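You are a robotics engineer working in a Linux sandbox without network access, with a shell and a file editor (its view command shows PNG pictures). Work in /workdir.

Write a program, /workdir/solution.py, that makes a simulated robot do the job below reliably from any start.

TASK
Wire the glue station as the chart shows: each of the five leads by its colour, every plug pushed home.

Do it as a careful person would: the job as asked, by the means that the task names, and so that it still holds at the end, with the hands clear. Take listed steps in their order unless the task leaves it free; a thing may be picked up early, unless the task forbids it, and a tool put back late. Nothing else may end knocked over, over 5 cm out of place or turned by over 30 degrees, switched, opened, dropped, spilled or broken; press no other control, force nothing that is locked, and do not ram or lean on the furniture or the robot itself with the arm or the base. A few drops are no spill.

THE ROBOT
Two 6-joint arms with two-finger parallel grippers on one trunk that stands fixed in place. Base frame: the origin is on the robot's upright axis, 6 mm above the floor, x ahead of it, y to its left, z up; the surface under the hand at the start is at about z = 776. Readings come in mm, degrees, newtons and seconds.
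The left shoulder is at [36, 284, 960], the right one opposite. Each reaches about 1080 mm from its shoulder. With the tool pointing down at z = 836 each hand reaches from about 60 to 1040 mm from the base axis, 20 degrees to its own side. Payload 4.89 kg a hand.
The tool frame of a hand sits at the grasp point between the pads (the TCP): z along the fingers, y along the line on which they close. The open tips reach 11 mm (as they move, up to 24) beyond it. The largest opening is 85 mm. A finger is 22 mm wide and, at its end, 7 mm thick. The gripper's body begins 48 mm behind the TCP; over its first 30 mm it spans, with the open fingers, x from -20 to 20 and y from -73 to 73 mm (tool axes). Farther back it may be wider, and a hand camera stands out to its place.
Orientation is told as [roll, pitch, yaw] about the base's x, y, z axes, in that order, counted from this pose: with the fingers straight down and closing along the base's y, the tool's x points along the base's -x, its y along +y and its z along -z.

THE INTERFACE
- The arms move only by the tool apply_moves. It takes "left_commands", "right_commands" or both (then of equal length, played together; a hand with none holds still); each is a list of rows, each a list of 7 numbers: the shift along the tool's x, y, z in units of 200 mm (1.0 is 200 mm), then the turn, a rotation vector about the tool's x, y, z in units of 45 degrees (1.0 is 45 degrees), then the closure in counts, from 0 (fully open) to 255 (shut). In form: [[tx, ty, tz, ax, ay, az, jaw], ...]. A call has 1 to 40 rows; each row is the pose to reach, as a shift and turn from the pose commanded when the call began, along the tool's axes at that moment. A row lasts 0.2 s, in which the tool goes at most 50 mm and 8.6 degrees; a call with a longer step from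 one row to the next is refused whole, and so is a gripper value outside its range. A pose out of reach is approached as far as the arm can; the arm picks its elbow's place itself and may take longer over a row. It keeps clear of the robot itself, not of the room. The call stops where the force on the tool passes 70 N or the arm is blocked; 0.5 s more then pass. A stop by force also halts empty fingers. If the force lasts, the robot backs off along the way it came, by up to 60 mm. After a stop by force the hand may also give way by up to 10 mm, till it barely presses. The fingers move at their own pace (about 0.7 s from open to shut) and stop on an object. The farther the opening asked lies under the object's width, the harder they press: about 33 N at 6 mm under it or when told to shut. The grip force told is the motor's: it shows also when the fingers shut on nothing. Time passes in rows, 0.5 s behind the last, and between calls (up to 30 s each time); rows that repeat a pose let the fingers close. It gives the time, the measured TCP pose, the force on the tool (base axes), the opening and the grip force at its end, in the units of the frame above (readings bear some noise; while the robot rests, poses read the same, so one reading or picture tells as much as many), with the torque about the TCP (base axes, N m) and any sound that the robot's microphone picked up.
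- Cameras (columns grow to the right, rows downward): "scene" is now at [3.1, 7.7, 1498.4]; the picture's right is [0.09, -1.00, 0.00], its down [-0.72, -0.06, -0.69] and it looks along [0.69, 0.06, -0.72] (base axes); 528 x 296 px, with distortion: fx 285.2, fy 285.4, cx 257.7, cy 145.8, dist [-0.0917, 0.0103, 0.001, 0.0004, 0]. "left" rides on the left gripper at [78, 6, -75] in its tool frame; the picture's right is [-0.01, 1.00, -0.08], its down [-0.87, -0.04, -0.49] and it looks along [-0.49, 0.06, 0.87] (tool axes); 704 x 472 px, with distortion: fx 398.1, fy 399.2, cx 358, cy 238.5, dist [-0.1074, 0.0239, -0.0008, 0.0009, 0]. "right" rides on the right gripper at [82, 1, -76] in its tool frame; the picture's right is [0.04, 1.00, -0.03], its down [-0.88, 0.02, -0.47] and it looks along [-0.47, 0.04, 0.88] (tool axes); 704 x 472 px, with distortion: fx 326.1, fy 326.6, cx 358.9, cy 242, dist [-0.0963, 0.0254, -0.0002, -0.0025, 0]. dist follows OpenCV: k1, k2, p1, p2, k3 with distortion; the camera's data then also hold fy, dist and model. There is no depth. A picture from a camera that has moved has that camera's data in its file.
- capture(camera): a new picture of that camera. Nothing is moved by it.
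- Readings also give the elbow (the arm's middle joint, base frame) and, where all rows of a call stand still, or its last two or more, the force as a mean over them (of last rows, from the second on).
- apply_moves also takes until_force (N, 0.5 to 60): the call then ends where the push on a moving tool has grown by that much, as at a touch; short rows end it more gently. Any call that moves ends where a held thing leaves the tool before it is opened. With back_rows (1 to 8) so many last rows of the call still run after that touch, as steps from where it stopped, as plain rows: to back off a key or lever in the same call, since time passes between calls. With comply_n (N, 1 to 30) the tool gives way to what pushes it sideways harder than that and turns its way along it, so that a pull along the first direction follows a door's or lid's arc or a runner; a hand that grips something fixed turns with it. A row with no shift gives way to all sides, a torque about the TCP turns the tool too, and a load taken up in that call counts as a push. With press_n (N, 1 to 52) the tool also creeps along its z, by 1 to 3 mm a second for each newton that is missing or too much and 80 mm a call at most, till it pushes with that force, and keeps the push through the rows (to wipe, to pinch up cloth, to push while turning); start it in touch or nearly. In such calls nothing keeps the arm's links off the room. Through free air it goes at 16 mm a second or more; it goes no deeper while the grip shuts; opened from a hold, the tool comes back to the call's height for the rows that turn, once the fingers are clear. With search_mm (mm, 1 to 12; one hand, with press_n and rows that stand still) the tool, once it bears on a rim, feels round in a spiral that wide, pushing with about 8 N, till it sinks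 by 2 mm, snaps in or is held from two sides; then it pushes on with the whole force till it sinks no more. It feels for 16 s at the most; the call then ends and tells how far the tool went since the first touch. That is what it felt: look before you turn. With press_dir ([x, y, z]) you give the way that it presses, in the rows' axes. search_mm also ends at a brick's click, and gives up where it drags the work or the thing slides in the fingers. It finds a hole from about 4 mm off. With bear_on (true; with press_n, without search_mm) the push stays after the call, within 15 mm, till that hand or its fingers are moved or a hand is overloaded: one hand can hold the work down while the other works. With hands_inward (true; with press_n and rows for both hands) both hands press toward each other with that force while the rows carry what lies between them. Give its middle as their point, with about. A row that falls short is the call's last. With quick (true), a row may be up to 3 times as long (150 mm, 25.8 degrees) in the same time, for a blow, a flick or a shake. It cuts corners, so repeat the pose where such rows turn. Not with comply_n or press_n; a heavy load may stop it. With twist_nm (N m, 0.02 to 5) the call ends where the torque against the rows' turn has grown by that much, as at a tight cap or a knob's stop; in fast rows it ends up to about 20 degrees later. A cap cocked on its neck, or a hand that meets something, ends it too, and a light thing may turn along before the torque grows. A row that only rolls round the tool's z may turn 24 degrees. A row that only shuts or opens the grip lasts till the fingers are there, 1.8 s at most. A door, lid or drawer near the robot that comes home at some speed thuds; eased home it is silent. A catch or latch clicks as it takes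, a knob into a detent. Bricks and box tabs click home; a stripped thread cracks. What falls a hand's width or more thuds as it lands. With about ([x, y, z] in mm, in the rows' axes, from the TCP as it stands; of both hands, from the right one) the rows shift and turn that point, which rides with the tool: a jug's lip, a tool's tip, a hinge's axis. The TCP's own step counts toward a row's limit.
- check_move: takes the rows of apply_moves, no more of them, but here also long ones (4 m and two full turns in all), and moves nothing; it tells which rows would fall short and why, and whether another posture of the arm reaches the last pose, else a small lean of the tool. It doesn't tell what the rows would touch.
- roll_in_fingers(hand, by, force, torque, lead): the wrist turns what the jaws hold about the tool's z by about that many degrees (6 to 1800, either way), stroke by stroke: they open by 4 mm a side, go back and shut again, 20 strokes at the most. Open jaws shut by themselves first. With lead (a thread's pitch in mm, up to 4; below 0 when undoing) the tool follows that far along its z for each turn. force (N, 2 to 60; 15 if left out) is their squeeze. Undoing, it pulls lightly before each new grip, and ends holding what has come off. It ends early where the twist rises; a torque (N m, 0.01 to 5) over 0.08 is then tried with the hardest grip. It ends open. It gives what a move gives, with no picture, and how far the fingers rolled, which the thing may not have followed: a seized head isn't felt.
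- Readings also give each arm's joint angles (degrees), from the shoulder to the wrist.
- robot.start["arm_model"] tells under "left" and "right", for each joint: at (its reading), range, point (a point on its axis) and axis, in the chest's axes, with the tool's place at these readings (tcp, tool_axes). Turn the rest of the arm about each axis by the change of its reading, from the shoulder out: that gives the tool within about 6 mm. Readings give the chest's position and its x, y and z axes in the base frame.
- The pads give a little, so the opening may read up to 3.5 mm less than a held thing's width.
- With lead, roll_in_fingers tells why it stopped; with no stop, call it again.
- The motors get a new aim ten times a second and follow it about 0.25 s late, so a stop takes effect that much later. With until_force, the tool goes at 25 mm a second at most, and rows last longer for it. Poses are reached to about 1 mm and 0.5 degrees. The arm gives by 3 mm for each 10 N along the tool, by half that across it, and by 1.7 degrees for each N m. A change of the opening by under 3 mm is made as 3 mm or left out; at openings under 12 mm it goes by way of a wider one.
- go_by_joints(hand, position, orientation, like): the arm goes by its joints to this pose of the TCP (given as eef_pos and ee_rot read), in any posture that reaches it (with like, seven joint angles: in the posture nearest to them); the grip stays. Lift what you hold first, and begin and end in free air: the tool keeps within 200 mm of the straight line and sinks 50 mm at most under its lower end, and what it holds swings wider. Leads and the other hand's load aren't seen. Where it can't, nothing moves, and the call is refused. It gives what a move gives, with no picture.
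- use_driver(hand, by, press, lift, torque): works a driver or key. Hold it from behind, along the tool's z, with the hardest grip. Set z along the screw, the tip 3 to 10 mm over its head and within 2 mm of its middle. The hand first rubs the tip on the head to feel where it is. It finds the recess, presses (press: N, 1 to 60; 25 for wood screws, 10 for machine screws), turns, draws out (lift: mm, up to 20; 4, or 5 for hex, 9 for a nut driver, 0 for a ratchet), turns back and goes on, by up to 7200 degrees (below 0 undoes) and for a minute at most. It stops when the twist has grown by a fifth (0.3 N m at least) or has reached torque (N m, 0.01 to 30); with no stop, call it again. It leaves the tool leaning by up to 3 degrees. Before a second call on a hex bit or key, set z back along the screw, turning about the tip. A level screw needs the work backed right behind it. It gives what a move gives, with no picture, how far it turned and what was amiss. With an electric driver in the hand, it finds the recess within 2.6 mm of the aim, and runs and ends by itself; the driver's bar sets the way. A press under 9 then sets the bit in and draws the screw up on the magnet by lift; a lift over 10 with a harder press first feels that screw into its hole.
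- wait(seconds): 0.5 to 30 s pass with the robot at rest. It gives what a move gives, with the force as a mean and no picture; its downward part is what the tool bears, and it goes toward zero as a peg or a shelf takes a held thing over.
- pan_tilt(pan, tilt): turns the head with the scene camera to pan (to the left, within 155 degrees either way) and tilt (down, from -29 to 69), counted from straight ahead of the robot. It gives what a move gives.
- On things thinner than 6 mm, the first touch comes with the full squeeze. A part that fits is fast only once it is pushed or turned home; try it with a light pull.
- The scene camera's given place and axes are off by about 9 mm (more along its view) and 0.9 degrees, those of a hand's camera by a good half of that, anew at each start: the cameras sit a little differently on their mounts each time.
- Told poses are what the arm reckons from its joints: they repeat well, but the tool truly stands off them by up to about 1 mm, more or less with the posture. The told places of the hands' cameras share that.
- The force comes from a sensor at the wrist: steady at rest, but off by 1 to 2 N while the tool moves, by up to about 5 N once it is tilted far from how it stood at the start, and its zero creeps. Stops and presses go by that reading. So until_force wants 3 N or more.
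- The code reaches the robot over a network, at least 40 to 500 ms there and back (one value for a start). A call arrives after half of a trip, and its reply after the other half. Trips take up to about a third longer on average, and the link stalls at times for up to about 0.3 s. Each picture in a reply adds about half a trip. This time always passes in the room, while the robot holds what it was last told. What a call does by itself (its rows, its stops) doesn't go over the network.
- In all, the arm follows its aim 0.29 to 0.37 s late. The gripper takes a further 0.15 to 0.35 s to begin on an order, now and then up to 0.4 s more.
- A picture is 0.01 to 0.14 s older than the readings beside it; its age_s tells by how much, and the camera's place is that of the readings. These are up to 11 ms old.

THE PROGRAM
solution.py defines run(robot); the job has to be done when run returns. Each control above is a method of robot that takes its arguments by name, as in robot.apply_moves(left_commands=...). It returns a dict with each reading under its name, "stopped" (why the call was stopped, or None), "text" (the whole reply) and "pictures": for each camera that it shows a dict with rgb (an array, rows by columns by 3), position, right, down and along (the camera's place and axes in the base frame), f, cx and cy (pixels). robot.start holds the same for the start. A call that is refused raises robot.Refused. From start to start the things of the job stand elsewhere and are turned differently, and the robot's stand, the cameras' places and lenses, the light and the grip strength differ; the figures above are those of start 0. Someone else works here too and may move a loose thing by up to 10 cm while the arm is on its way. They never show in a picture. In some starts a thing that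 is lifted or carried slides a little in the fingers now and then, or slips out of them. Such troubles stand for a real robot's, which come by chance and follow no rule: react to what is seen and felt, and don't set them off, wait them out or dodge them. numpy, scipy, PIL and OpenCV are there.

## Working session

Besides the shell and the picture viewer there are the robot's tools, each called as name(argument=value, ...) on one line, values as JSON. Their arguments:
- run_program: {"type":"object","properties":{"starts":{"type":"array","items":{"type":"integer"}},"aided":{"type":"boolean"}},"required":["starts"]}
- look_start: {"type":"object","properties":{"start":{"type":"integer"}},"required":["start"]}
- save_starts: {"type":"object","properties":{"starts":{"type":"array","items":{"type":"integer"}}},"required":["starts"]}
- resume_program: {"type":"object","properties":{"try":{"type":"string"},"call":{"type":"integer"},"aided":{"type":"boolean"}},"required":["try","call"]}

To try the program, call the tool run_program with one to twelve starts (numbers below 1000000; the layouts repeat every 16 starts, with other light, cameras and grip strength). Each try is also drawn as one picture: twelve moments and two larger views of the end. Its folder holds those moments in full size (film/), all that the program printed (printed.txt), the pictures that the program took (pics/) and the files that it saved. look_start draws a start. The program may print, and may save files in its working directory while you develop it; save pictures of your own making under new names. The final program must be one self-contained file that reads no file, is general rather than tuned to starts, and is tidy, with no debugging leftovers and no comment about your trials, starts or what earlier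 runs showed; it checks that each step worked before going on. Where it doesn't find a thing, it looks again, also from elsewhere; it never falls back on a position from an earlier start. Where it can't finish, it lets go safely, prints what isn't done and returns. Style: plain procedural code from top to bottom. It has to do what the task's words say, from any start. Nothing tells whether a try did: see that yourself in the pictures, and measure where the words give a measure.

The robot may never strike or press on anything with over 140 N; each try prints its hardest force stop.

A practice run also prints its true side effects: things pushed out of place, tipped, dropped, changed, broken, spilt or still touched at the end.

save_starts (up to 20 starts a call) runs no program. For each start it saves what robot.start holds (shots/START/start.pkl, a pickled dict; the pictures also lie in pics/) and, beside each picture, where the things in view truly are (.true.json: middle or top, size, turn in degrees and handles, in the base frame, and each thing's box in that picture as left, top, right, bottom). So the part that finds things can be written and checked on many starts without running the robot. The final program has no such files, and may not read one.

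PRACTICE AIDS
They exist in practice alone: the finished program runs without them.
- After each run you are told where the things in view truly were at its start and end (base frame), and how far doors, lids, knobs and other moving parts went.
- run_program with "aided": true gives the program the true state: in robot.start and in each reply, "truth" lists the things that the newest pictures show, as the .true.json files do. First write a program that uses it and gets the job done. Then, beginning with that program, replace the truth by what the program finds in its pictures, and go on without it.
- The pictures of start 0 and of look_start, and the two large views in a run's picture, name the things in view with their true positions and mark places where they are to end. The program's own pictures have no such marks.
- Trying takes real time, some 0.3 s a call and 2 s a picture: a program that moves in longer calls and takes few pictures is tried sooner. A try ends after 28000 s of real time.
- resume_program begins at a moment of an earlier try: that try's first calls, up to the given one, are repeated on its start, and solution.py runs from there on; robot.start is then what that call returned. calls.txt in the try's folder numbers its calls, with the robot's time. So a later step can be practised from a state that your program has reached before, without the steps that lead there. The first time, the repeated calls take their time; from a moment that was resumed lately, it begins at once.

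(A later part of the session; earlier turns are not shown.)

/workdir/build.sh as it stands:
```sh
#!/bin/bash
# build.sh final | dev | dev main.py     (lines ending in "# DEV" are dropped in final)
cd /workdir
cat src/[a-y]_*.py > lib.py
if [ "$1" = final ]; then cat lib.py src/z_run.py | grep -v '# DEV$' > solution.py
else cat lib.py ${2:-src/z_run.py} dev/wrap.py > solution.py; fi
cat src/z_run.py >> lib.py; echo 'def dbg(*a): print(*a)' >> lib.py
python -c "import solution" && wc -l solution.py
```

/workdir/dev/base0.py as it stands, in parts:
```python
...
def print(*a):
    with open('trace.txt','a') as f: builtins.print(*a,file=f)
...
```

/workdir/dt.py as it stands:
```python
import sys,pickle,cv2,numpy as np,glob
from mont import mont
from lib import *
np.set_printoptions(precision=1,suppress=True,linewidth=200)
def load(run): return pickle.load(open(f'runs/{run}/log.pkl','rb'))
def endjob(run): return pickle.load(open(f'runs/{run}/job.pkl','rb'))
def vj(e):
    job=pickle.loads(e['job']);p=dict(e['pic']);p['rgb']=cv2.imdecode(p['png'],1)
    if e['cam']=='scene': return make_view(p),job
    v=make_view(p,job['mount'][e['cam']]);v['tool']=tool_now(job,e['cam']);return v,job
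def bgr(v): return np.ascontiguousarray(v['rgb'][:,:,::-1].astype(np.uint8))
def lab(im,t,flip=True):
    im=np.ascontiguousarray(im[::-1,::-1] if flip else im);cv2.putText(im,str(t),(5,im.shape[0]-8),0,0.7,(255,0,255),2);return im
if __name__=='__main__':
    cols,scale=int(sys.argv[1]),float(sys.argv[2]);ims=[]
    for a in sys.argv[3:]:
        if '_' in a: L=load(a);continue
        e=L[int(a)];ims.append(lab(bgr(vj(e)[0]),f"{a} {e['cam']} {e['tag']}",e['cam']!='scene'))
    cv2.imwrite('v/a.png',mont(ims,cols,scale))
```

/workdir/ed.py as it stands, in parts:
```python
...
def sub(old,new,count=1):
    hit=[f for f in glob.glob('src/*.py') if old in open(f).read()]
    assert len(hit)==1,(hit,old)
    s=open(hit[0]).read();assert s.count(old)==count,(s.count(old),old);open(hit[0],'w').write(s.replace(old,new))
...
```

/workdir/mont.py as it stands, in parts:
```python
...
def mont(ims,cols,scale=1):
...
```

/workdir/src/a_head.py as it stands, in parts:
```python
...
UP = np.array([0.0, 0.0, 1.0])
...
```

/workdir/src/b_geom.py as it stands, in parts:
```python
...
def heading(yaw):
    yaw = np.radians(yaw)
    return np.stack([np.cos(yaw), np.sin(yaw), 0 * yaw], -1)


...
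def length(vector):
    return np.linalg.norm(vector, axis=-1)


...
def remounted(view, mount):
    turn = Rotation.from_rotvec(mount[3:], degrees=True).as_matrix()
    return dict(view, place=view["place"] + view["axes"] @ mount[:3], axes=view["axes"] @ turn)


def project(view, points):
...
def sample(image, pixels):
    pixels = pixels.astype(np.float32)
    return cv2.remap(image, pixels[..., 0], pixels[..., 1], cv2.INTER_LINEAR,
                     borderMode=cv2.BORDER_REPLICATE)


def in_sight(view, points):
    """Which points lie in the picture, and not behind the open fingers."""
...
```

```bash
cd /workdir && python - <<'E'
import re,glob
for f in glob.glob('src/*.py'):
    s=open(f).read(); open(f,'w').write(re.sub(r'\n{4,}','\n\n\n',s))
E
bash build.sh final; cat > t_lab.py <<'E'
from dt import *
runs={}
for d in sorted(glob.glob('runs/0*_start*')):
    import os
    if os.path.exists(d+'/log.pkl') and d[5:8] in('018','021','024'): runs[int(d.split('start')[1])%16]=d[5:]
ims=[]
for k in range(16):
    if k not in runs: print('none',k); continue
    L=load(runs[k]); job=endjob(runs[k])
    best=None
    for e in L:
        if e['tag']!='view_row': continue
        v,j=vj(e); v=remounted(v,job['mount'][e['cam']]) if not np.any(j['mount'][e['cam']]) else v
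        u,z=np.meshgrid(np.arange(125,-125,-0.4),np.arange(40,-20,-0.4))
        pts=job['middle']+u[...,None]*heading(job['yaw']+90)+z[...,None]*UP
        s=in_sight(v,pts).mean()*10-length(v['place']-job['middle'])/100
        if best is None or s>best[0]: best=(s,sample(v['rgb'],project(v,pts)))
    ims.append(lab(np.uint8(best[1][:,:,::-1]),k,False))
cv2.imwrite('v/a.png',mont(ims,3,0.7))
E
python t_lab.py
```

```text
1504 solution.py
```

View /workdir/v/a.png

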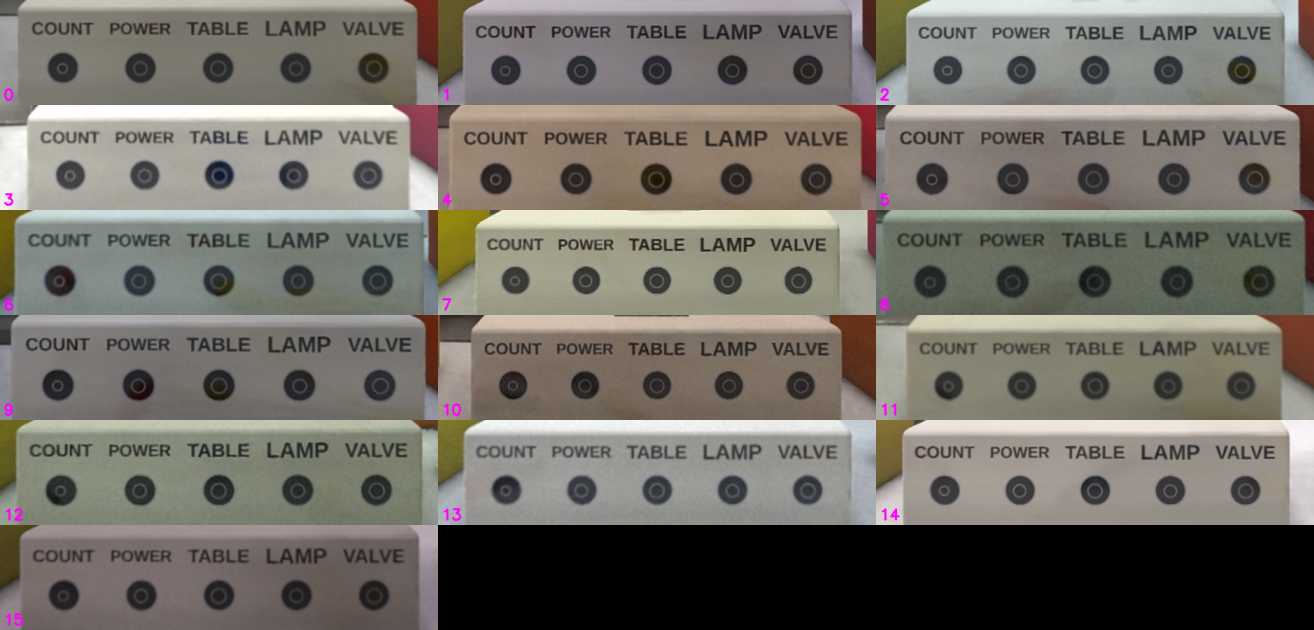

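```bash
cd /workdir && rm -rf /tmp/src_027 && cp -r src /tmp/src_027 && bash build.sh dev; ls runs | tail -2
```

```text
1557 solution.py
025_start39
026_start32
```

run_program(starts=[48,49,50,51,52,53,54,55,56,57,58,59])

```text
start 48: the program ran to its end; ended at 1413 s after 651 calls; force stops 0; side effects: none; picture: runs/027_start48/film.png
truly, at the start (base frame, mm): black lead middle [600.0, 358.0, 779.0]; black plug middle [630.0, 216.0, 782.0], turned -17.0 degrees; black plug middle [693.0, 215.0, 782.0], turned 112.0 degrees; yellow lead middle [779.0, -284.0, 779.0]; yellow plug middle [750.0, -138.0, 782.0], turned 44.0 degrees; yellow plug middle [787.0, -118.0, 782.0], turned 26.0 degrees; red lead middle [604.0, 164.0, 779.0]; red plug middle [638.0, -11.0, 782.0], turned 3.0 degrees; red plug middle [700.0, 27.0, 782.0], turned -13.0 degrees; blue lead middle [614.0, -286.0, 779.0]; blue plug middle [612.0, -106.0, 782.0], turned -163.0 degrees; blue plug middle [644.0, -133.0, 782.0], turned -66.0 degrees; green lead middle [522.0, -126.0, 779.0]; green plug middle [497.0, 34.0, 782.0], turned 142.0 degrees; green plug middle [535.0, 31.0, 782.0], turned -20.0 degrees; bench cleaner bottle trigger middle [1002.0, -412.0, 966.0], turned to -0.0 degrees (shut 0.0, open 20.0)
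truly, at the end (base frame, mm): black lead middle [691.0, 204.0, 792.0]; black plug middle [810.0, 39.0, 816.0], turned -163.0 degrees; black plug middle [834.0, 379.0, 816.0], turned 165.0 degrees; yellow lead middle [720.0, 165.0, 792.0]; yellow plug middle [815.0, 83.0, 816.0], turned 101.0 degrees; yellow plug middle [826.0, 221.0, 816.0], turned -85.0 degrees; red lead middle [643.0, -134.0, 793.0]; red plug middle [804.0, -223.0, 816.0], turned 96.0 degrees; red plug middle [813.0, -95.0, 816.0], turned 106.0 degrees; blue lead middle [663.0, -166.0, 791.0]; blue plug middle [818.0, -6.0, 816.0], turned 46.0 degrees; blue plug middle [795.0, -344.0, 816.0], turned -47.0 degrees; green lead middle [676.0, -250.0, 793.0]; green plug middle [804.0, -50.0, 816.0], turned 40.0 degrees; green plug middle [777.0, -464.0, 816.0], turned -14.0 degrees
truly, parts that move: bench cleaner bottle trigger turns from 0 (shut) to 20 (open) degrees: -0 at the start, -0 to -0 on the way, -0 at the end

start 49: the program ran to its end; ended at 1188 s after 606 calls; force stops 0; side effects: none; picture: runs/027_start49/film.png
truly, at the start (base frame, mm): black lead middle [617.0, 129.0, 700.0]; black plug middle [654.0, -13.0, 704.0], turned -179.0 degrees; black plug middle [670.0, 3.0, 704.0], turned -16.0 degrees; yellow lead middle [795.0, -161.0, 700.0]; yellow plug middle [761.0, -28.0, 704.0], turned -135.0 degrees; yellow plug middle [774.0, -13.0, 704.0], turned 162.0 degrees; red lead middle [619.0, 248.0, 701.0]; red plug middle [715.0, 145.0, 704.0], turned -160.0 degrees; red plug middle [736.0, 138.0, 704.0], turned -52.0 degrees; blue lead middle [628.0, -244.0, 702.0]; blue plug middle [662.0, -121.0, 704.0], turned -21.0 degrees; blue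 plug middle [705.0, -94.0, 704.0], turned -2.0 degrees; green lead middle [714.0, -345.0, 700.0]; green plug middle [613.0, -272.0, 704.0], turned -5.0 degrees; green plug middle [652.0, -227.0, 704.0], turned -170.0 degrees
truly, at the end (base frame, mm): black lead middle [699.0, 195.0, 714.0]; black plug middle [827.0, 54.0, 737.0], turned 170.0 degrees; black plug middle [809.0, 353.0, 736.0], turned -168.0 degrees; yellow lead middle [685.0, 162.0, 717.0]; yellow plug middle [819.0, 213.0, 737.0], turned -74.0 degrees; yellow plug middle [825.0, 97.0, 737.0], turned 95.0 degrees; red lead middle [698.0, -122.0, 715.0]; red plug middle [849.0, -181.0, 737.0], turned 55.0 degrees; red plug middle [843.0, -75.0, 737.0], turned 135.0 degrees; blue lead middle [715.0, -142.0, 714.0]; blue plug middle [839.0, 11.0, 737.0], turned 89.0 degrees; blue plug middle [855.0, -289.0, 737.0], turned 34.0 degrees; green lead middle [754.0, -220.0, 718.0]; green plug middle [831.0, -33.0, 737.0], turned 88.0 degrees; green plug middle [853.0, -398.0, 737.0], turned 70.0 degrees
truly, parts that move: bench cleaner bottle trigger turns from 0 (shut) to 20 (open) degrees: -0 at the start, -0 to -0 on the way, -0 at the end

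start 50: the program ran to its end; ended at 1358 s after 629 calls; force stops 0; side effects: none; picture: runs/027_start50/film.png
truly, at the start (base frame, mm): black lead middle [580.0, 205.0, 706.0]; black plug middle [547.0, 72.0, 710.0], turned -130.0 degrees; black plug middle [659.0, 67.0, 710.0], turned -67.0 degrees; yellow lead middle [748.0, -393.0, 707.0]; yellow plug middle [727.0, -258.0, 710.0], turned 55.0 degrees; yellow plug middle [761.0, -241.0, 710.0], turned 26.0 degrees; red lead middle [723.0, 14.0, 706.0]; red plug middle [705.0, -140.0, 710.0], turned 163.0 degrees; red plug middle [769.0, -137.0, 710.0], turned -61.0 degrees; blue lead middle [692.0, -299.0, 706.0]; blue plug middle [639.0, -149.0, 710.0], turned -97.0 degrees; blue plug middle [676.0, -140.0, 710.0], turned -67.0 degrees; green lead middle [482.0, -480.0, 706.0]; green plug middle [470.0, -335.0, 710.0], turned -46.0 degrees; green plug middle [553.0, -346.0, 710.0], turned 151.0 degrees
truly, at the end (base frame, mm): black lead middle [677.0, 45.0, 718.0]; black plug middle [779.0, -122.0, 742.0], turned 131.0 degrees; black plug middle [812.0, 182.0, 742.0], turned -179.0 degrees; yellow lead middle [726.0, 61.0, 731.0]; yellow plug middle [786.0, -81.0, 742.0], turned 85.0 degrees; yellow plug middle [799.0, 40.0, 742.0], turned -94.0 degrees; red lead middle [624.0, -288.0, 723.0]; red plug middle [765.0, -360.0, 742.0], turned 84.0 degrees; red plug middle [777.0, -249.0, 742.0], turned 22.0 degrees; blue lead middle [672.0, -314.0, 729.0]; blue plug middle [753.0, -469.0, 742.0], turned -85.0 degrees; blue plug middle [785.0, -166.0, 742.0], turned 123.0 degrees; green lead middle [647.0, -382.0, 721.0]; green plug middle [771.0, -206.0, 742.0], turned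 71.0 degrees; green plug middle [731.0, -577.0, 742.0], turned -28.0 degrees

start 51: the program ran to its end; ended at 1539 s after 589 calls; force stops 0; side effects: none; picture: runs/027_start51/film.png
truly, at the start (base frame, mm): black lead middle [637.0, 69.0, 768.0]; black plug middle [633.0, -97.0, 770.0], turned -133.0 degrees; black plug middle [682.0, -38.0, 770.0], turned 68.0 degrees; yellow lead middle [722.0, -419.0, 768.0]; yellow plug middle [697.0, -227.0, 770.0], turned -92.0 degrees; yellow plug middle [780.0, -313.0, 770.0], turned -150.0 degrees; red lead middle [789.0, 190.0, 767.0]; red plug middle [805.0, 7.0, 770.0], turned -89.0 degrees; red plug middle [827.0, 43.0, 770.0], turned -21.0 degrees; blue lead middle [727.0, -288.0, 767.0]; blue plug middle [777.0, -151.0, 770.0], turned -162.0 degrees; blue plug middle [819.0, -147.0, 770.0], turned 7.0 degrees; green lead middle [509.0, -413.0, 758.0]; green plug middle [558.0, -280.0, 770.0], turned -60.0 degrees; green plug middle [628.0, -297.0, 770.0], turned -59.0 degrees
truly, at the end (base frame, mm): black lead middle [762.0, 69.0, 778.0]; black plug middle [868.0, -99.0, 802.0], turned -157.0 degrees; black plug middle [889.0, 237.0, 802.0], turned 129.0 degrees; yellow lead middle [735.0, 38.0, 784.0]; yellow plug middle [873.0, -56.0, 802.0], turned -93.0 degrees; yellow plug middle [881.0, 82.0, 802.0], turned 73.0 degrees; red lead middle [710.0, -268.0, 779.0]; red plug middle [872.0, -226.0, 803.0], turned 103.0 degrees; red plug middle [863.0, -354.0, 803.0], turned 57.0 degrees; blue lead middle [755.0, -299.0, 777.0]; blue plug middle [856.0, -473.0, 803.0], turned -68.0 degrees; blue plug middle [875.0, -142.0, 803.0], turned -97.0 degrees; green lead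 middle [738.0, -384.0, 779.0]; green plug middle [863.0, -183.0, 802.0], turned 63.0 degrees; green plug middle [838.0, -591.0, 802.0], turned -93.0 degrees
truly, parts that move: bench cleaner bottle trigger turns from 0 (shut) to 20 (open) degrees: -0 at the start, -0 to -0 on the way, -0 at the end

start 52: the program ran to its end; ended at 1144 s after 573 calls; force stops 0; side effects: none; picture: runs/027_start52/film.png
truly, at the start (base frame, mm): black lead middle [541.0, 352.0, 793.0]; black plug middle [591.0, 186.0, 799.0], turned -120.0 degrees; black plug middle [605.0, 247.0, 799.0], turned 164.0 degrees; yellow lead middle [827.0, -53.0, 795.0]; yellow plug middle [822.0, 83.0, 799.0], turned -146.0 degrees; yellow plug middle [858.0, 106.0, 799.0], turned 41.0 degrees; red lead middle [682.0, 346.0, 795.0]; red plug middle [755.0, 168.0, 799.0], turned 160.0 degrees; red plug middle [793.0, 237.0, 799.0], turned -84.0 degrees; blue lead middle [697.0, -180.0, 796.0]; blue plug middle [687.0, -5.0, 799.0], turned -3.0 degrees; blue plug middle [730.0, -8.0, 799.0], turned -1.0 degrees; green lead middle [645.0, -167.0, 797.0]; green plug middle [540.0, -49.0, 799.0], turned -160.0 degrees; green plug middle [578.0, -20.0, 799.0], turned 50.0 degrees
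truly, at the end (base frame, mm): black lead middle [741.0, 315.0, 808.0]; black plug middle [870.0, 138.0, 834.0], turned 117.0 degrees; yellow lead middle [728.0, 287.0, 810.0]; yellow plug middle [872.0, 183.0, 834.0], turned -91.0 degrees; yellow plug middle [872.0, 322.0, 834.0], turned -76.0 degrees; red lead middle [720.0, -62.0, 811.0]; red plug middle [879.0, -127.0, 834.0], turned -86.0 degrees; red plug middle [880.0, 1.0, 834.0], turned 109.0 degrees; blue lead middle [754.0, -78.0, 808.0]; blue plug middle [880.0, 92.0, 834.0], turned 79.0 degrees; blue plug middle [879.0, -250.0, 834.0], turned 91.0 degrees; green lead middle [788.0, -174.0, 808.0]; green plug middle [869.0, 47.0, 834.0], turned 90.0 degrees; green plug middle [867.0, -372.0, 834.0], turned 122.0 degrees

start 53: the program ran to its end; ended at 1083 s after 459 calls; force stops 0; side effects: none; picture: runs/027_start53/film.png
truly, at the start (base frame, mm): black lead middle [618.0, 147.0, 708.0]; black plug middle [513.0, 75.0, 711.0], turned 177.0 degrees; black plug middle [564.0, -14.0, 711.0], turned 4.0 degrees; yellow lead middle [752.0, -288.0, 706.0]; yellow plug middle [735.0, -120.0, 711.0], turned -132.0 degrees; yellow plug middle [730.0, -205.0, 711.0], turned -114.0 degrees; red lead middle [700.0, 174.0, 707.0]; red plug middle [657.0, 37.0, 711.0], turned -141.0 degrees; red plug middle [779.0, 20.0, 711.0], turned -127.0 degrees; blue lead middle [646.0, -256.0, 707.0]; blue plug middle [590.0, -93.0, 711.0], turned -155.0 degrees; blue plug middle [699.0, -105.0, 711.0], turned 0.0 degrees; green lead middle [565.0, -300.0, 707.0]; green plug middle [519.0, -185.0, 711.0], turned -30.0 degrees; green plug middle [545.0, -145.0, 711.0], turned 40.0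 degrees; bench cleaner bottle trigger middle [1014.0, -286.0, 878.0], turned to -0.0 degrees (shut 0.0, open 20.0)
truly, at the end (base frame, mm): black lead middle [698.0, 218.0, 727.0]; black plug middle [779.0, 76.0, 745.0], turned 94.0 degrees; black plug middle [753.0, 381.0, 745.0], turned 167.0 degrees; yellow lead middle [647.0, 212.0, 722.0]; yellow plug middle [777.0, 122.0, 746.0], turned -85.0 degrees; yellow plug middle [768.0, 237.0, 745.0], turned 115.0 degrees; red lead middle [651.0, -102.0, 721.0]; red plug middle [808.0, -166.0, 745.0], turned 169.0 degrees; red plug middle [800.0, -60.0, 746.0], turned -86.0 degrees; blue lead middle [672.0, -135.0, 721.0]; blue plug middle [792.0, 31.0, 746.0], turned 9.0 degrees; blue plug middle [817.0, -277.0, 746.0], turned -60.0 degrees; green lead middle [692.0, -211.0, 722.0]; green plug middle [784.0, -16.0, 745.0], turned -54.0 degrees; green plug middle [814.0, -388.0, 745.0], turned -51.0 degrees
truly, parts that move: bench cleaner bottle trigger turns from 0 (shut) to 20 (open) degrees: -0 at the start, -0 to -0 on the way, -0 at the end

start 54: the program ran to its end; ended at 1455 s after 679 calls; force stops 0; side effects: none; picture: runs/027_start54/film.png
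truly, at the start (base frame, mm): black lead middle [513.0, 199.0, 717.0]; black plug middle [526.0, 42.0, 721.0], turned -144.0 degrees; black plug middle [632.0, 104.0, 721.0], turned -3.0 degrees; yellow lead middle [748.0, -139.0, 718.0]; yellow plug middle [753.0, 25.0, 721.0], turned -137.0 degrees; yellow plug middle [760.0, -25.0, 721.0], turned 28.0 degrees; red lead middle [708.0, 230.0, 719.0]; red plug middle [670.0, 63.0, 721.0], turned -159.0 degrees; red plug middle [729.0, 141.0, 721.0], turned 70.0 degrees; blue lead middle [643.0, -122.0, 717.0]; blue plug middle [507.0, -5.0, 721.0], turned -95.0 degrees; blue plug middle [634.0, -18.0, 721.0], turned -99.0 degrees; green lead middle [639.0, -288.0, 720.0]; green plug middle [574.0, -201.0, 721.0], turned -7.0 degrees; green plug middle [538.0, -164.0, 722.0], turned -46.0 degrees
truly, at the end (base frame, mm): black lead middle [638.0, 211.0, 729.0]; black plug middle [775.0, 72.0, 755.0], turned 144.0 degrees; black plug middle [741.0, 374.0, 755.0], turned 166.0 degrees; yellow lead middle [635.0, 203.0, 735.0]; yellow plug middle [772.0, 117.0, 755.0], turned -84.0 degrees; yellow plug middle [759.0, 232.0, 755.0], turned 96.0 degrees; red lead middle [660.0, -123.0, 733.0]; red plug middle [800.0, -62.0, 755.0], turned 179.0 degrees; red plug middle [812.0, -168.0, 756.0], turned -83.0 degrees; blue lead middle [690.0, -152.0, 731.0]; blue plug middle [790.0, 28.0, 755.0], turned 86.0 degrees; blue plug middle [824.0, -277.0, 756.0], turned 111.0 degrees; green lead middle [725.0, -211.0, 745.0]; green plug middle [826.0, -387.0, 755.0], turned 65.0 degrees; green plug middle [785.0, -19.0, 755.0], turned 84.0 degrees
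truly, parts that move: bench cleaner bottle trigger turns from 0 (shut) to 20 (open) degrees: -0 at the start, -0 to -0 on the way, -0 at the end

start 55: the program ran to its end; ended at 2729 s after 1168 calls; force stops 0; side effects: none; picture: runs/027_start55/film.png
truly, at the start (base frame, mm): black lead middle [687.0, 181.0, 704.0]; black plug middle [581.0, 100.0, 707.0], turned 174.0 degrees; black plug middle [597.0, 61.0, 706.0], turned -150.0 degrees; yellow lead middle [714.0, -370.0, 705.0]; yellow plug middle [773.0, -232.0, 707.0], turned -118.0 degrees; yellow plug middle [807.0, -250.0, 707.0], turned -122.0 degrees; red lead middle [655.0, 93.0, 704.0]; red plug middle [733.0, -46.0, 706.0], turned -142.0 degrees; red plug middle [764.0, -23.0, 706.0], turned -147.0 degrees; blue lead middle [711.0, -219.0, 703.0]; blue plug middle [624.0, -85.0, 706.0], turned -147.0 degrees; blue plug middle [659.0, -68.0, 706.0], turned -154.0 degrees; green lead middle [626.0, -400.0, 704.0]; green plug middle [549.0, -273.0, 706.0], turned -163.0 degrees; green plug middle [584.0, -258.0, 706.0], turned 34.0 degrees
truly, at the end (base frame, mm): black lead middle [772.0, -73.0, 727.0]; black plug middle [827.0, -48.0, 737.0], turned -91.0 degrees; black plug middle [667.0, 33.0, 712.0], turned 81.0 degrees; yellow lead middle [777.0, -37.0, 729.0]; yellow plug middle [832.0, 117.0, 737.0], turned 84.0 degrees; yellow plug middle [830.0, -8.0, 737.0], turned 90.0 degrees; red lead middle [796.0, -214.0, 738.0]; red plug middle [831.0, -284.0, 737.0], turned -52.0 degrees; red plug middle [836.0, -170.0, 737.0], turned -94.0 degrees; blue lead middle [778.0, -179.0, 718.0]; blue plug middle [828.0, -131.0, 723.0], turned 147.0 degrees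; blue plug middle [835.0, -88.0, 737.0], turned 88.0 degrees; green lead middle [776.0, -278.0, 719.0]; green plug middle [818.0, -503.0, 737.0], turned -59.0 degrees; green plug middle [825.0, -129.0, 737.0], turned -90.0 degrees
Not done: the blue lead is not plugged into turntable.
Not done: the black lead is not plugged into power supply.

start 56: the program ran to its end; ended at 1187 s after 490 calls; force stops 0; side effects: none; picture: runs/027_start56/film.png
truly, at the start (base frame, mm): black lead middle [595.0, 122.0, 795.0]; black plug middle [573.0, -42.0, 799.0], turned -141.0 degrees; black plug middle [663.0, -35.0, 799.0], turned -134.0 degrees; yellow lead middle [801.0, -308.0, 826.0]; yellow plug middle [725.0, -170.0, 799.0], turned 32.0 degrees; yellow plug middle [763.0, -150.0, 799.0], turned 51.0 degrees; red lead middle [740.0, 143.0, 795.0]; red plug middle [715.0, -39.0, 799.0], turned -145.0 degrees; red plug middle [774.0, -18.0, 799.0], turned 145.0 degrees; blue lead middle [680.0, -276.0, 795.0]; blue plug middle [618.0, -108.0, 799.0], turned -60.0 degrees; blue plug middle [659.0, -98.0, 799.0], turned -27.0 degrees; green lead middle [564.0, -292.0, 796.0]; green plug middle [531.0, -138.0, 799.0], turned -51.0 degrees; green plug middle [571.0, -129.0, 799.0], turned 38.0 degrees
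truly, at the end (base frame, mm): black lead middle [671.0, 183.0, 810.0]; black plug middle [799.0, 18.0, 835.0], turned -99.0 degrees; black plug middle [781.0, 362.0, 835.0], turned -168.0 degrees; yellow lead middle [642.0, 157.0, 807.0]; yellow plug middle [792.0, 202.0, 835.0], turned 93.0 degrees; yellow plug middle [800.0, 65.0, 835.0], turned 92.0 degrees; red lead middle [690.0, -249.0, 817.0]; red plug middle [819.0, -122.0, 835.0], turned -101.0 degrees; red plug middle [826.0, -247.0, 835.0], turned -87.0 degrees; blue lead middle [690.0, -220.0, 812.0]; blue plug middle [814.0, -28.0, 835.0], turned -47.0 degrees; blue plug middle [833.0, -370.0, 835.0], turned -79.0 degrees; green lead middle [699.0, -292.0, 810.0]; green plug middle [805.0, -76.0, 835.0], turned 13.0 degrees; green plug middle [828.0, -493.0, 835.0], turned -8.0 degrees

start 57: the program ran to its end; ended at 1592 s after 698 calls; force stops 1, the hardest at 70 N; side effects: none; picture: runs/027_start57/film.png
truly, at the start (base frame, mm): black lead middle [482.0, 284.0, 760.0]; black plug middle [476.0, 150.0, 764.0], turned -126.0 degrees; black plug middle [543.0, 139.0, 764.0], turned -124.0 degrees; yellow lead middle [756.0, -86.0, 760.0]; yellow plug middle [681.0, 10.0, 764.0], turned -103.0 degrees; yellow plug middle [739.0, 90.0, 764.0], turned 70.0 degrees; red lead middle [756.0, 296.0, 760.0]; red plug middle [666.0, 192.0, 764.0], turned -74.0 degrees; red plug middle [735.0, 126.0, 764.0], turned 120.0 degrees; blue lead middle [656.0, -204.0, 761.0]; blue plug middle [587.0, -48.0, 764.0], turned -153.0 degrees; blue plug middle [628.0, -35.0, 764.0], turned -166.0 degrees; green lead middle [602.0, -204.0, 761.0]; green plug middle [501.0,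 -70.0, 764.0], turned 108.0 degrees; green plug middle [540.0, -66.0, 764.0], turned 24.0 degrees
truly, at the end (base frame, mm): black lead middle [638.0, 296.0, 776.0]; black plug middle [774.0, 131.0, 799.0], turned 163.0 degrees; black plug middle [762.0, 462.0, 799.0], turned -147.0 degrees; yellow lead middle [665.0, 166.0, 775.0]; yellow plug middle [770.0, 307.0, 799.0], turned -56.0 degrees; yellow plug middle [774.0, 178.0, 799.0], turned -88.0 degrees; red lead middle [665.0, -119.0, 778.0]; red plug middle [794.0, -125.0, 800.0], turned 51.0 degrees; red plug middle [790.0, -6.0, 799.0], turned -110.0 degrees; blue lead middle [655.0, -81.0, 774.0]; blue plug middle [787.0, 86.0, 799.0], turned 11.0 degrees; blue plug middle [799.0, -244.0, 799.0], turned -1.0 degrees; green lead middle [703.0, -165.0, 785.0]; green plug middle [777.0, 39.0, 799.0], turned 91.0 degrees; green plug middle [792.0, -362.0, 799.0], turned 91.0 degrees

start 58: the program ran to its end; ended at 1290 s after 550 calls; force stops 0; side effects: none; picture: runs/027_start58/film.png
truly, at the start (base frame, mm): black lead middle [666.0, 32.0, 699.0]; black plug middle [614.0, -126.0, 702.0], turned 119.0 degrees; black plug middle [681.0, -79.0, 702.0], turned -163.0 degrees; yellow lead middle [850.0, -237.0, 699.0]; yellow plug middle [762.0, -111.0, 702.0], turned 67.0 degrees; yellow plug middle [870.0, -108.0, 702.0], turned -135.0 degrees; red lead middle [811.0, 97.0, 699.0]; red plug middle [838.0, -64.0, 702.0], turned 61.0 degrees; red plug middle [873.0, -27.0, 702.0], turned -17.0 degrees; blue lead middle [750.0, -305.0, 699.0]; blue plug middle [719.0, -155.0, 702.0], turned -136.0 degrees; blue plug middle [757.0, -152.0, 702.0], turned -26.0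 degrees; green lead middle [598.0, -506.0, 699.0]; green plug middle [626.0, -375.0, 702.0], turned -58.0 degrees; green plug middle [674.0, -391.0, 703.0], turned -164.0 degrees
truly, at the end (base frame, mm): black lead middle [792.0, 85.0, 710.0]; black plug middle [894.0, -89.0, 734.0], turned 129.0 degrees; black plug middle [908.0, 212.0, 734.0], turned 59.0 degrees; yellow lead middle [774.0, 39.0, 717.0]; yellow plug middle [899.0, -49.0, 734.0], turned -126.0 degrees; yellow plug middle [904.0, 72.0, 734.0], turned 22.0 degrees; red lead middle [748.0, -266.0, 712.0]; red plug middle [893.0, -323.0, 734.0], turned 119.0 degrees; red plug middle [898.0, -213.0, 734.0], turned 97.0 degrees; blue lead middle [822.0, -308.0, 713.0]; blue plug middle [902.0, -131.0, 734.0], turned 88.0 degrees; blue plug middle [887.0, -432.0, 734.0], turned -113.0 degrees; green lead middle [784.0, -349.0, 712.0]; green plug middle [891.0, -172.0, 734.0], turned 80.0 degrees; green plug middle [874.0, -539.0, 734.0], turned 73.0 degrees
truly, parts that move: bench cleaner bottle trigger turns from 0 (shut) to 20 (open) degrees: -0 at the start, -0 to -0 on the way, -0 at the end

start 59: the program ran to its end; ended at 1212 s after 481 calls; force stops 0; side effects: none; picture: runs/027_start59/film.png
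truly, at the start (base frame, mm): black lead middle [521.0, 322.0, 761.0]; black plug middle [571.0, 154.0, 763.0], turned -76.0 degrees; black plug middle [575.0, 251.0, 763.0], turned -175.0 degrees; yellow lead middle [753.0, -90.0, 761.0]; yellow plug middle [704.0, 33.0, 763.0], turned 173.0 degrees; yellow plug middle [763.0, 91.0, 763.0], turned -166.0 degrees; red lead middle [630.0, 427.0, 759.0]; red plug middle [637.0, 248.0, 763.0], turned 32.0 degrees; red plug middle [710.0, 283.0, 763.0], turned -130.0 degrees; blue lead middle [664.0, -86.0, 760.0]; blue plug middle [602.0, 72.0, 763.0], turned -31.0 degrees; blue plug middle [669.0, 87.0, 763.0], turned -9.0 degrees; green lead middle [619.0, -167.0, 759.0]; green plug middle [504.0, -54.0, 763.0], turned 49.0 degrees; green plug middle [537.0, -30.0, 763.0], turned -143.0 degrees; wiring chart middle [1015.0, 334.0, 923.0], turned -86.0 degrees
truly, at the end (base frame, mm): black lead middle [612.0, 369.0, 770.0]; black plug middle [758.0, 210.0, 794.0], turned -165.0 degrees; yellow lead middle [620.0, 312.0, 781.0]; yellow plug middle [744.0, 388.0, 794.0], turned 94.0 degrees; yellow plug middle [757.0, 252.0, 794.0], turned -82.0 degrees; red lead middle [623.0, 23.0, 771.0]; red plug middle [794.0, -40.0, 795.0], turned -70.0 degrees; red plug middle [782.0, 86.0, 795.0], turned -126.0 degrees; blue lead middle [728.0, 6.0, 768.0]; blue plug middle [774.0, 169.0, 795.0], turned 12.0 degrees; blue plug middle [805.0, -157.0, 795.0], turned 70.0 degrees; green lead middle [695.0, -97.0, 779.0]; green plug middle [766.0, 126.0, 795.0], turned 77.0 degrees; green plug middle [805.0, -275.0, 795.0], turned 138.0 degrees
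truly, parts that move: bench cleaner bottle trigger turns from 0 (shut) to 20 (open) degrees: -0 at the start, -0 to -0 on the way, -0 at the end
```

```bash
cd /workdir; python summ.py 027 | cut -c1-700; grep -h STAYS runs/027_*/trace.txt; grep -n -i "70 N\|passes\|passed" runs/027_start57/trace.txt | head
```

```text
027_start48 1413/2096 33r.yel b|36r.yel b|39l.yel rake2:0 wd toy |46l.yel p6/0 wd|52r.blu w B turn|+|66r.gre w B curi|++|87l.red w B glue|++|108l.yel rake7:16 bd-MISS|111l.yel c64(3.6)|114l.yel wd x6 COUN-FAIL|+vvvvvvvvvv 
027_start49 1188/1835 33r.yel rake4:4 b|36r.yel rake3:0 w B toy |43l.yel p13/0 rake5:3 w|+|56r.blu w B~ TABL|63r.gre wd B curi|+|77l.red rake4:0 wd B VALV|84l.red wd B glue|91l.bla rake2:0 wd B powe|98l.bla w B POWE|+vvvvvvvvvv 
027_start50 1358/2010 33r.yel rake5:4 c292-MISS|35r.yel c280(2.9)|37r.yel wd toy |43l.yel wd|48l.red w|51l.red c124(3.2)|54r.blu bd|++|71r.gre w B curi|78r.gre w B LAMP|85l.red w B VALV|92r.red w B glue|99l.bla b|102l.bla p4/0 w B powe|109l.bla w B POWE|116l.yel w B COUN|vvvvvvvvvv 
027_start51 1539/2083 33l.red b|36r.yel b|+|45r.yel w|48r.yel w|51l.yel w|57r.blu b|+|67r.blu w B TABL|+|81r.gre w B LAMP|88r.red w B VALV|++|108l.bla w B~~ POWE|115l.yel w B COUN|vvvvvvvvvv 
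027_start52 1144/1781 35r.yel c244(3.6)|37l.yel p6/0 wd B toy |44l.yel p20/0 w(13.7)|50r.blu w B turn|57r.blu w B TABL|64r.gre w B curi|71r.gre w B LAMP|78l.red w B VALV|85l.red w B glue|92l.bla w B POWE|99l.bla w B powe|106l.yel p14/0 w B COUN|vvvvvvvvvv 
027_start53 1083/1584 33r.yel b|36r.yel wd toy |43l.yel w|49l.red c100(2.7)|+++++++++vvvvvvvvvv 
027_start54 1455/2225 33r.yel c160(3.6)|35r.yel rake4:0 w B toy |41l.yel w|46r.blu bd|49r.blu w B turn|56r.blu w B TABL|63r.gre p4/0 rake2:1 w B~~~~ x2 curi|71r.gre w B LAMP|78l.red b|81l.red rake4:-0 wd B VALV|88l.red w B glue|95l.bla w B powe|102l.bla w B~~~~ B POWE|109l.yel w(14.0) B COUN|vvvvvvvvvv 
027_start55 2729/4817 33r.yel b|36r.yel p3/0 w toy |42r.yel bd|45l.yel w|51r.yel wd !thud#178 COUN|58r.blu bd|61r.blu wd B~ TABL|80r.gre p24/0 !take:snag#307 wd !carry:snag#308 x0 LAMP-FAIL !carry:snag#309|97r.gre rake5:3 c40-MISS|112r.gre p10/0 w B LAMP|131r.blu rake5:3 c160(3.2) !carry:snag#508 !carry:snag#509|137r.blu c196(2.8) !carry:snag#533 !carry:snag#534|147r.blu !nudge:left#569 c112(2.8) !carry:left#570|150r.blu UNSEEN|161r.blu UNSEEN|172r.blu UNSEEN|183r.blu UNSEEN|196r.blu UNSEEN|211l.gre UNSEEN|214r.blu UNSEEN|217l.gre b|220r.gre w B curi|235r.blu UNSEEN|246r.blu UNSEEN|249l.red b !carry:snag#856|252l.red w B VALV|259r.red rake5:3 w !carry:snag#947 B~~~~ B~~~~ B~~ x5 glue|270r.bl
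Not done: the black lead is not plugged into power supply.
027_start56 1187/1758 33r.yel b|36r.yel b|+|46l.yel wd|52l.red b|++++|83l.red wd VALV|90r.red p5/0 w glue|++|111l.yel p4/0 w COUN|vvvvvvvvvv 
027_start57 1591/2468 33r.yel bd|36l.yel rake2:0 w B toy |43r.yel b|46l.yel p6/0 w|52r.blu w B turn|59r.blu w B TABL|66r.gre w B-GONE curi|73r.gre !measure_lie:the ar#313 w B~~ curi|79r.gre w !wiggle:F 7#392 B~~~ LAMP|86l.red c316(3.1)|88l.red p6/0 w B VALV|95l.yel w B~ COUN|102l.red w B glue|109l.bla w B-GONE powe|116l.bla w B powe|123l.bla w B POWE|vvvvvvvvvv 
027_start58 1290/1792 33r.yel bd|+|43r.yel b|46l.yel w|52r.blu w B turn|++|73r.gre w x6 LAMP|+|92r.red w B VALV|99l.bla w B powe|+|113l.yel p17/0 w B COUN|vvvvvvvvvv 
027_start59 1212/1840 +|39r.yel c112(4.0)|42l.yel w|48l.blu p7/0 rake2:-0 wd turn|++++|83l.red wd glue|++|104l.yel rake2:0 wd x3 COUN|vvvvvvvvvv 
STAYS {'red': (938, 526), 'yellow': (0, 0), 'green': (2030, 1754), 'blue': (1960, 1902)}
STAYS {'red': (705, 705), 'yellow': (1472, 0), 'green': (2296, 2296), 'blue': (2961, 2961)}
STAYS {'red': (979, 933), 'yellow': (2082, 86), 'green': (1363, 1363), 'blue': (1181, 956)}
STAYS {'red': (2025, 2025), 'yellow': (3517, 1343), 'green': (2048, 2044), 'blue': (3664, 3664)}
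STAYS {'red': (0, 0), 'yellow': (755, 0), 'green': (2807, 2807), 'blue': (3618, 3618)}
STAYS {'red': (548, 548), 'yellow': (1088, 0), 'green': (1786, 1776), 'blue': (1398, 1255)}
STAYS {'red': (0, 0), 'yellow': (1300, 0), 'green': (1736, 1493), 'blue': (1400, 897)}
STAYS {'red': (1290, 1290), 'yellow': (2751, 0), 'green': (2558, 408), 'blue': (2756, 266)}
STAYS {'red': (1510, 1510), 'yellow': (2478, 0), 'green': (3024, 3024), 'blue': (2795, 2795)}
STAYS {'red': (0, 0), 'yellow': (285, 0), 'green': (2368, 2368), 'blue': (2721, 2721)}
STAYS {'red': (708, 684), 'yellow': (2300, 12), 'green': (889, 889), 'blue': (892, 725)}
STAYS {'red': (0, 0), 'yellow': (320, 0), 'green': (1041, 975), 'blue': (266, 250)}
330:  #254 t=575/770 nudge right n=3 [752.1, 83.7, 820.3] [0.1, -29.9, 2.0] F [2.6, -1.7, -1.8] op 21.6 g0  
512:  #392 t=869/1291 wiggle right n=14 [742.0, 38.4, 819.5] [0.4, -27.7, 2.2] F [-3.3, -3.1, 2.7] op 3.1 g52 HEARD snap stopped in row 13 (right hand): the force on the tool passed its limit at 7
578:  #436 t=999/1570 nudge left n=2 [747.5, -6.9, 817.3] [-0.1, -29.5, 2.2] F [-11.5, 1.6, 1.3] op 13.3 g57  
706:  #534 t=1265/2070 nudge left n=2 [759.8, -126.4, 821.0] [0.1, -29.7, 2.2] F [-15.7, 2.3, 1.8] op 13.3 g57  
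```

```bash
cd /workdir && grep -E "pic .* overview|PLUG|work_on|STAYS|lay_down|swing_over|HEARD" runs/027_start55/trace.txt | cut -c1-150 | head -150; cat ov.py
```

```text
  #35 pic 16 left overview
  #37 pic 17 left overview
  #67 pic 30 right overview
  #69 pic 31 right overview
  #74 pic 32 right overview
  #76 pic 33 right overview
PLUG yellow [ 805.8 -250.4  706.3] 59 1.38
  #84 t=166/205 lay_down right n=6 [723.8, -426.4, 732.9] [-0.1, -30.2, 59.2] F [-0.7, 0.6, 0.4] op 12.4 g18  stopped in row 6 (right hand): the force
lay_down (right, (([ 723.6 -426.4  726.7], 59.00, 30), ([ 797.3 -256.9  726.2], 37.63, 30))) -> ([ 723.6 -426.4  726.7], 59.00, 30)
work_on (right, ({colour:yellow, middle:[ 805.8 -250.4  706.3], yaw:59.33, score:1.38, pitch:0.00, raised:0.00, hanging:False}, {colour:yellow, middle
  #89 pic 35 right overview
  #91 pic 36 right overview
PLUG yellow [ 767.  -235.3  706.3] 50 1.38
  #113 t=242/365 nudge right n=2 [817.2, 117.9, 757.1] [-0.2, -29.1, -0.6] F [-19.0, -2.3, 0.0] op 11.5 g36 HEARD snap 
work_on (right, ({colour:yellow, middle:[ 767.  -235.3  706.3], yaw:50.23, score:1.38, pitch:0.00, raised:0.00, hanging:False}, {colour:red, middle:[7
  #120 pic 41 right overview
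  #122 pic 42 right overview
PLUG yellow [ 723.7 -284.6  706.3] 28 1.31
  #131 t=287/458 lay_down right n=6 [641.5, -309.2, 729.6] [0.2, 0.2, -31.0] F [-0.4, -0.3, 1.1] op 11.5 g30  stopped in row 6 (right hand): the force
lay_down (right, (([ 641.7 -309.6  724.5], -31.00, 0), ([ 723.7 -284.6  724.4], 25.11, 0))) -> ([ 641.7 -309.6  724.5], -31.00, 0)
work_on (right, ({colour:red, middle:[757.7 -16.1 706.3], yaw:-49.48, score:1.24, pitch:0.00, raised:0.00, hanging:False}, {colour:yellow, middle:[ 72
  #137 pic 44 right overview
  #139 pic 45 right overview
PLUG yellow [ 651.3 -295.5  706.3] -44 1.38
  #152 t=354/591 swing_over left n=21 [641.6, -158.3, 1082.9] [-0.1, -30.0, -13.8] F [0.4, -1.7, -1.1] op 12.4 g41  
swing_over (left, ([ 641.  -157.9  726.5], -13.76, 30.00), [799.7 117.8 737.2], 470.00) -> True
STAYS {'red': (1290, 1290), 'yellow': (2751, 0), 'green': (2558, 408), 'blue': (2756, 266)}
  #155 t=378/723 lay_down left n=6 [641.0, -286.7, 728.3] [0.0, -29.8, -44.7] F [-0.3, -1.7, -0.6] op 12.4 g42  
lay_down (left, (False, ([ 641.6 -286.9  726.5], -44.45, 30.00))) -> ([ 641.6 -286.9  726.5], -44.45, 30.00)
work_on (left, ({colour:red, middle:[758.8 -16.8 706.3], yaw:-54.18, score:1.26, pitch:0.00, raised:0.00, hanging:False}, {colour:red, middle:[727.1 -
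  #161 pic 50 left overview
  #163 pic 51 left overview
PLUG yellow [ 651.9 -295.4  706.2] -42 1.37
  #178 t=452/844 swing_over right n=19 [639.9, -175.0, 1068.7] [0.2, -29.9, -45.8] F [0.1, 0.2, -1.2] op 11.5 g36 HEARD thud 
swing_over (right, ([ 639.  -174.2  791.9], -46.00, 30.00), [799.7 117.8 737.2], 470.00) -> True
  #189 t=490/951 nudge right n=2 [815.6, -6.5, 758.2] [-0.2, -29.1, -1.0] F [-14.8, -1.7, -0.4] op 11.5 g36 HEARD snap 
work_on (right, ({colour:red, middle:[759.  -16.5 706.2], yaw:-50.20, score:1.30, pitch:0.00, raised:0.00, hanging:False}, {colour:red, middle:[728.3 
  #197 pic 57 right overview
  #199 pic 58 right overview
PLUG blue [699.7 -98.  706.3] 163 1.39
  #207 t=544/1061 lay_down right n=6 [630.1, -129.4, 728.8] [-0.2, 0.0, 104.3] F [-1.5, -0.3, 0.9] op 11.5 g28  stopped in row 6 (right hand): the for
lay_down (right, (([ 629.8 -129.4  724.5], 104.00, 0), ([699.1 -97.5 724.4], 162.71, 0))) -> ([ 629.8 -129.4  724.5], 104.00, 0)
work_on (right, ({colour:red, middle:[757.5 -15.8 706.3], yaw:-55.99, score:1.33, pitch:0.00, raised:0.00, hanging:False}, {colour:red, middle:[726.9 
  #213 pic 60 right overview
  #215 pic 61 right overview
PLUG blue [ 639.7 -124.9  706.3] 154 1.32
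  #255 t=651/1374 wiggle right n=14 [790.6, -86.6, 751.8] [0.0, -28.2, -1.0] F [-45.4, 1.2, 0.2] op 6.9 g51 HEARD snap 
work_on (right, ({colour:red, middle:[757.8 -15.9 706.3], yaw:-54.73, score:1.35, pitch:0.00, raised:0.00, hanging:False}, {colour:red, middle:[727.3 
  #263 pic 67 right overview
  #265 pic 68 right overview
  #268 pic 69 left overview
  #270 pic 70 left overview
  #273 pic 71 right overview
  #275 pic 72 right overview
  #278 pic 73 left overview
  #280 pic 74 left overview
  #283 pic 75 right overview
  #285 pic 76 right overview
  #288 pic 77 left overview
  #290 pic 78 left overview
  #293 pic 79 right overview
  #295 pic 80 right overview
PLUG green [668.8 -19.7 706.3] 72 1.27
  #311 t=782/1625 lay_down right n=6 [665.7, -30.2, 726.8] [0.0, -5.6, 74.1] F [-2.5, -0.3, 2.1] op 11.5 g37  
lay_down (right, (([631.4 -41.9 725.5], 89.00, 5.95), ([667.4 -27.3 725.4], 74.24, 5.95))) -> ([667.4 -27.3 725.4], 74.24, 5.95)
work_on (right, ({colour:red, middle:[757.9 -15.5 706.3], yaw:-53.44, score:1.38, pitch:0.00, raised:0.00, hanging:False}, {colour:red, middle:[727.3 
  #317 pic 84 right overview
  #319 pic 85 right overview
  #322 pic 86 left overview
  #324 pic 87 left overview
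  #327 pic 88 right overview
  #329 pic 89 right overview
  #332 pic 90 left overview
  #334 pic 91 left overview
  #337 pic 92 right overview
  #339 pic 93 right overview
  #342 pic 94 left overview
  #344 pic 95 left overview
  #347 pic 96 right overview
  #349 pic 97 right overview
PLUG green [666.4 -27.5 706.3] 73 1.37
work_on (right, ({colour:red, middle:[758.  -15.7 706.3], yaw:-53.32, score:1.37, pitch:0.00, raised:0.00, hanging:False}, {colour:red, middle:[727.3 
  #380 pic 99 right overview
  #382 pic 100 right overview
  #385 pic 101 left overview
  #387 pic 102 left overview
  #390 pic 103 right overview
  #392 pic 104 right overview
  #395 pic 105 left overview
  #397 pic 106 left overview
  #400 pic 107 right overview
  #402 pic 108 right overview
  #405 pic 109 left overview
  #407 pic 110 left overview
  #410 pic 111 right overview
  #412 pic 112 right overview
PLUG green [657.5 -25.6 706.3] 90 1.36
  #443 t=1076/2106 nudge right n=2 [790.0, -127.4, 752.6] [0.2, -29.2, -1.1] F [-22.2, -0.3, 3.2] op 5.5 g63 HEARD snap 
work_on (right, ({colour:red, middle:[758.  -15.8 706.3], yaw:-53.64, score:1.37, pitch:0.00, raised:0.00, hanging:False}, {colour:red, middle:[727.2 
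  #451 pic 118 right overview
  #453 pic 119 right overview
  #456 pic 120 left overview
  #458 pic 121 left overview
  #461 pic 122 right overview
  #463 pic 123 right overview
  #466 pic 124 left overview
  #468 pic 125 left overview
  #471 pic 126 right overview
  #473 pic 127 right overview
  #476 pic 128 left overview
  #478 pic 129 left overview
  #481 pic 130 right overview
  #483 pic 131 right overview
PLUG blue [823.5 -76.8 706.3] 170 1.02
  #510 t=1224/2392 lay_down right n=22 [742.1, -111.2, 728.0] [-0.1, -0.2, 34.9] F [-0.1, -0.3, 2.5] op 3.2 g10  
lay_down (right, (([ 534.4 -237.7  724.5], 29.00, 0), ([ 752.6 -112.5  724.4], 34.72, 0))) -> None
work_on (right, ({colour:red, middle:[757.8 -15.5 706.3], yaw:-53.49, score:1.38, pitch:0.00, raised:0.00, hanging:False}, {colour:red, middle:[727.4 
  #516 pic 132 right overview
  #518 pic 133 right overview
  #521 pic 134 left overview
  #523 pic 135 left overview
  #526 pic 136 right overview
  #528 pic 137 right overview
PLUG blue [837.5 -57.7 706.3] 156 0.97
  #535 t=1297/2502 lay_down right n=22 [733.4, -129.8, 726.5] [0.1, -0.2, 41.0] F [-2.0, -1.5, 1.4] op 3.2 g5  
lay_down (right, (([ 533.  -311.3  724.5], 44.00, 0), ([ 734.6 -129.7  724.4], 40.99, 0))) -> None
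work_on (right, ({colour:red, middle:[757.3 -15.9 706.3], yaw:-53.32, score:1.34, pitch:0.00, raised:0.00, hanging:False}, {colour:red, middle:[726.7 
  #541 pic 138 right overview
  #543 pic 139 right overview
  #546 pic 140 left overview
  #548 pic 141 left overview
  #551 pic 142 right overview
  #553 pic 143 right overview
  #556 pic 144 left overview
  #558 pic 145 left overview
  #561 pic 146 right overview
  #563 pic 147 right overview
PLUG blue [803.4 -92.8 706.3] 39 0.92
lay_down (right, (([ 576.1 -229.4  724.5], 29.00, 0), ([ 714.5 -149.5  724.4], 44.08, 0))) -> None
work_on (right, ({colour:red, middle:[758.3 -16.2 706.3], yaw:-54.13, score:1.28, pitch:0.00, raised:0.00, hanging:False}, {colour:red, middle:[727.6 
  #576 pic 149 right overview
  #578 pic 150 right overview
PLUG blue [ 790.4 -116.7  706.3] 48 1.0
work_on (right, ({colour:red, middle:[758.  -16.  706.3], yaw:-53.98, score:1.35, pitch:0.00, raised:0.00, hanging:False}, {colour:red, middle:[727.5 
  #582 pic 152 right overview
  #584 pic 153 right overview
  #587 pic 154 left overview
  #589 pic 155 left overview
  #592 pic 156 right overview
  #594 pic 157 right overview
import sys
from dt import *
# ov.py cols scale RUN idx|all... : rectified overviews
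cols,scale=int(sys.argv[1]),float(sys.argv[2]);ims=[]
for a in sys.argv[3:]:
    if '_' in a: L=load(a);r=a;O=[i for i,e in enumerate(L) if e['tag']=='overview' and not (i+1<len(L) and L[i+1]['tag']=='overview' and L[i+1]['cam']==e['cam'] and L[i+1]['call']==e['call']+2)];continue
    idx=O[2:] if a=='all' else [O[2]] if a=='first' else [O[-1]] if a=='last' else [i for i in O if int(a.split(':')[0])<=i<=int(a.split(':')[1])] if ':' in a else [int(a)]
    for i in idx:
        v,job=vj(L[i]);h=L[i]['cam']
        b,al=np.mgrid[-40:370,520:-560:-1]
        P=row_point(job,0,0,job['table'][h]+6)-b[...,None]*heading(job['yaw'])+al[...,None]*heading(job['yaw']+90)
        im=sample(v['rgb'],project(v,P));im=np.clip(im*170/np.median(im),0,255)
        ims.append(lab(im[:,:,::-1].astype(np.uint8),f'{r} {i}',False))
cv2.imwrite('v/a.png',mont(ims,cols,scale))
```

```bash
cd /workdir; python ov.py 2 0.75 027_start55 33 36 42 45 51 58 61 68
```

```text
(no output)
```

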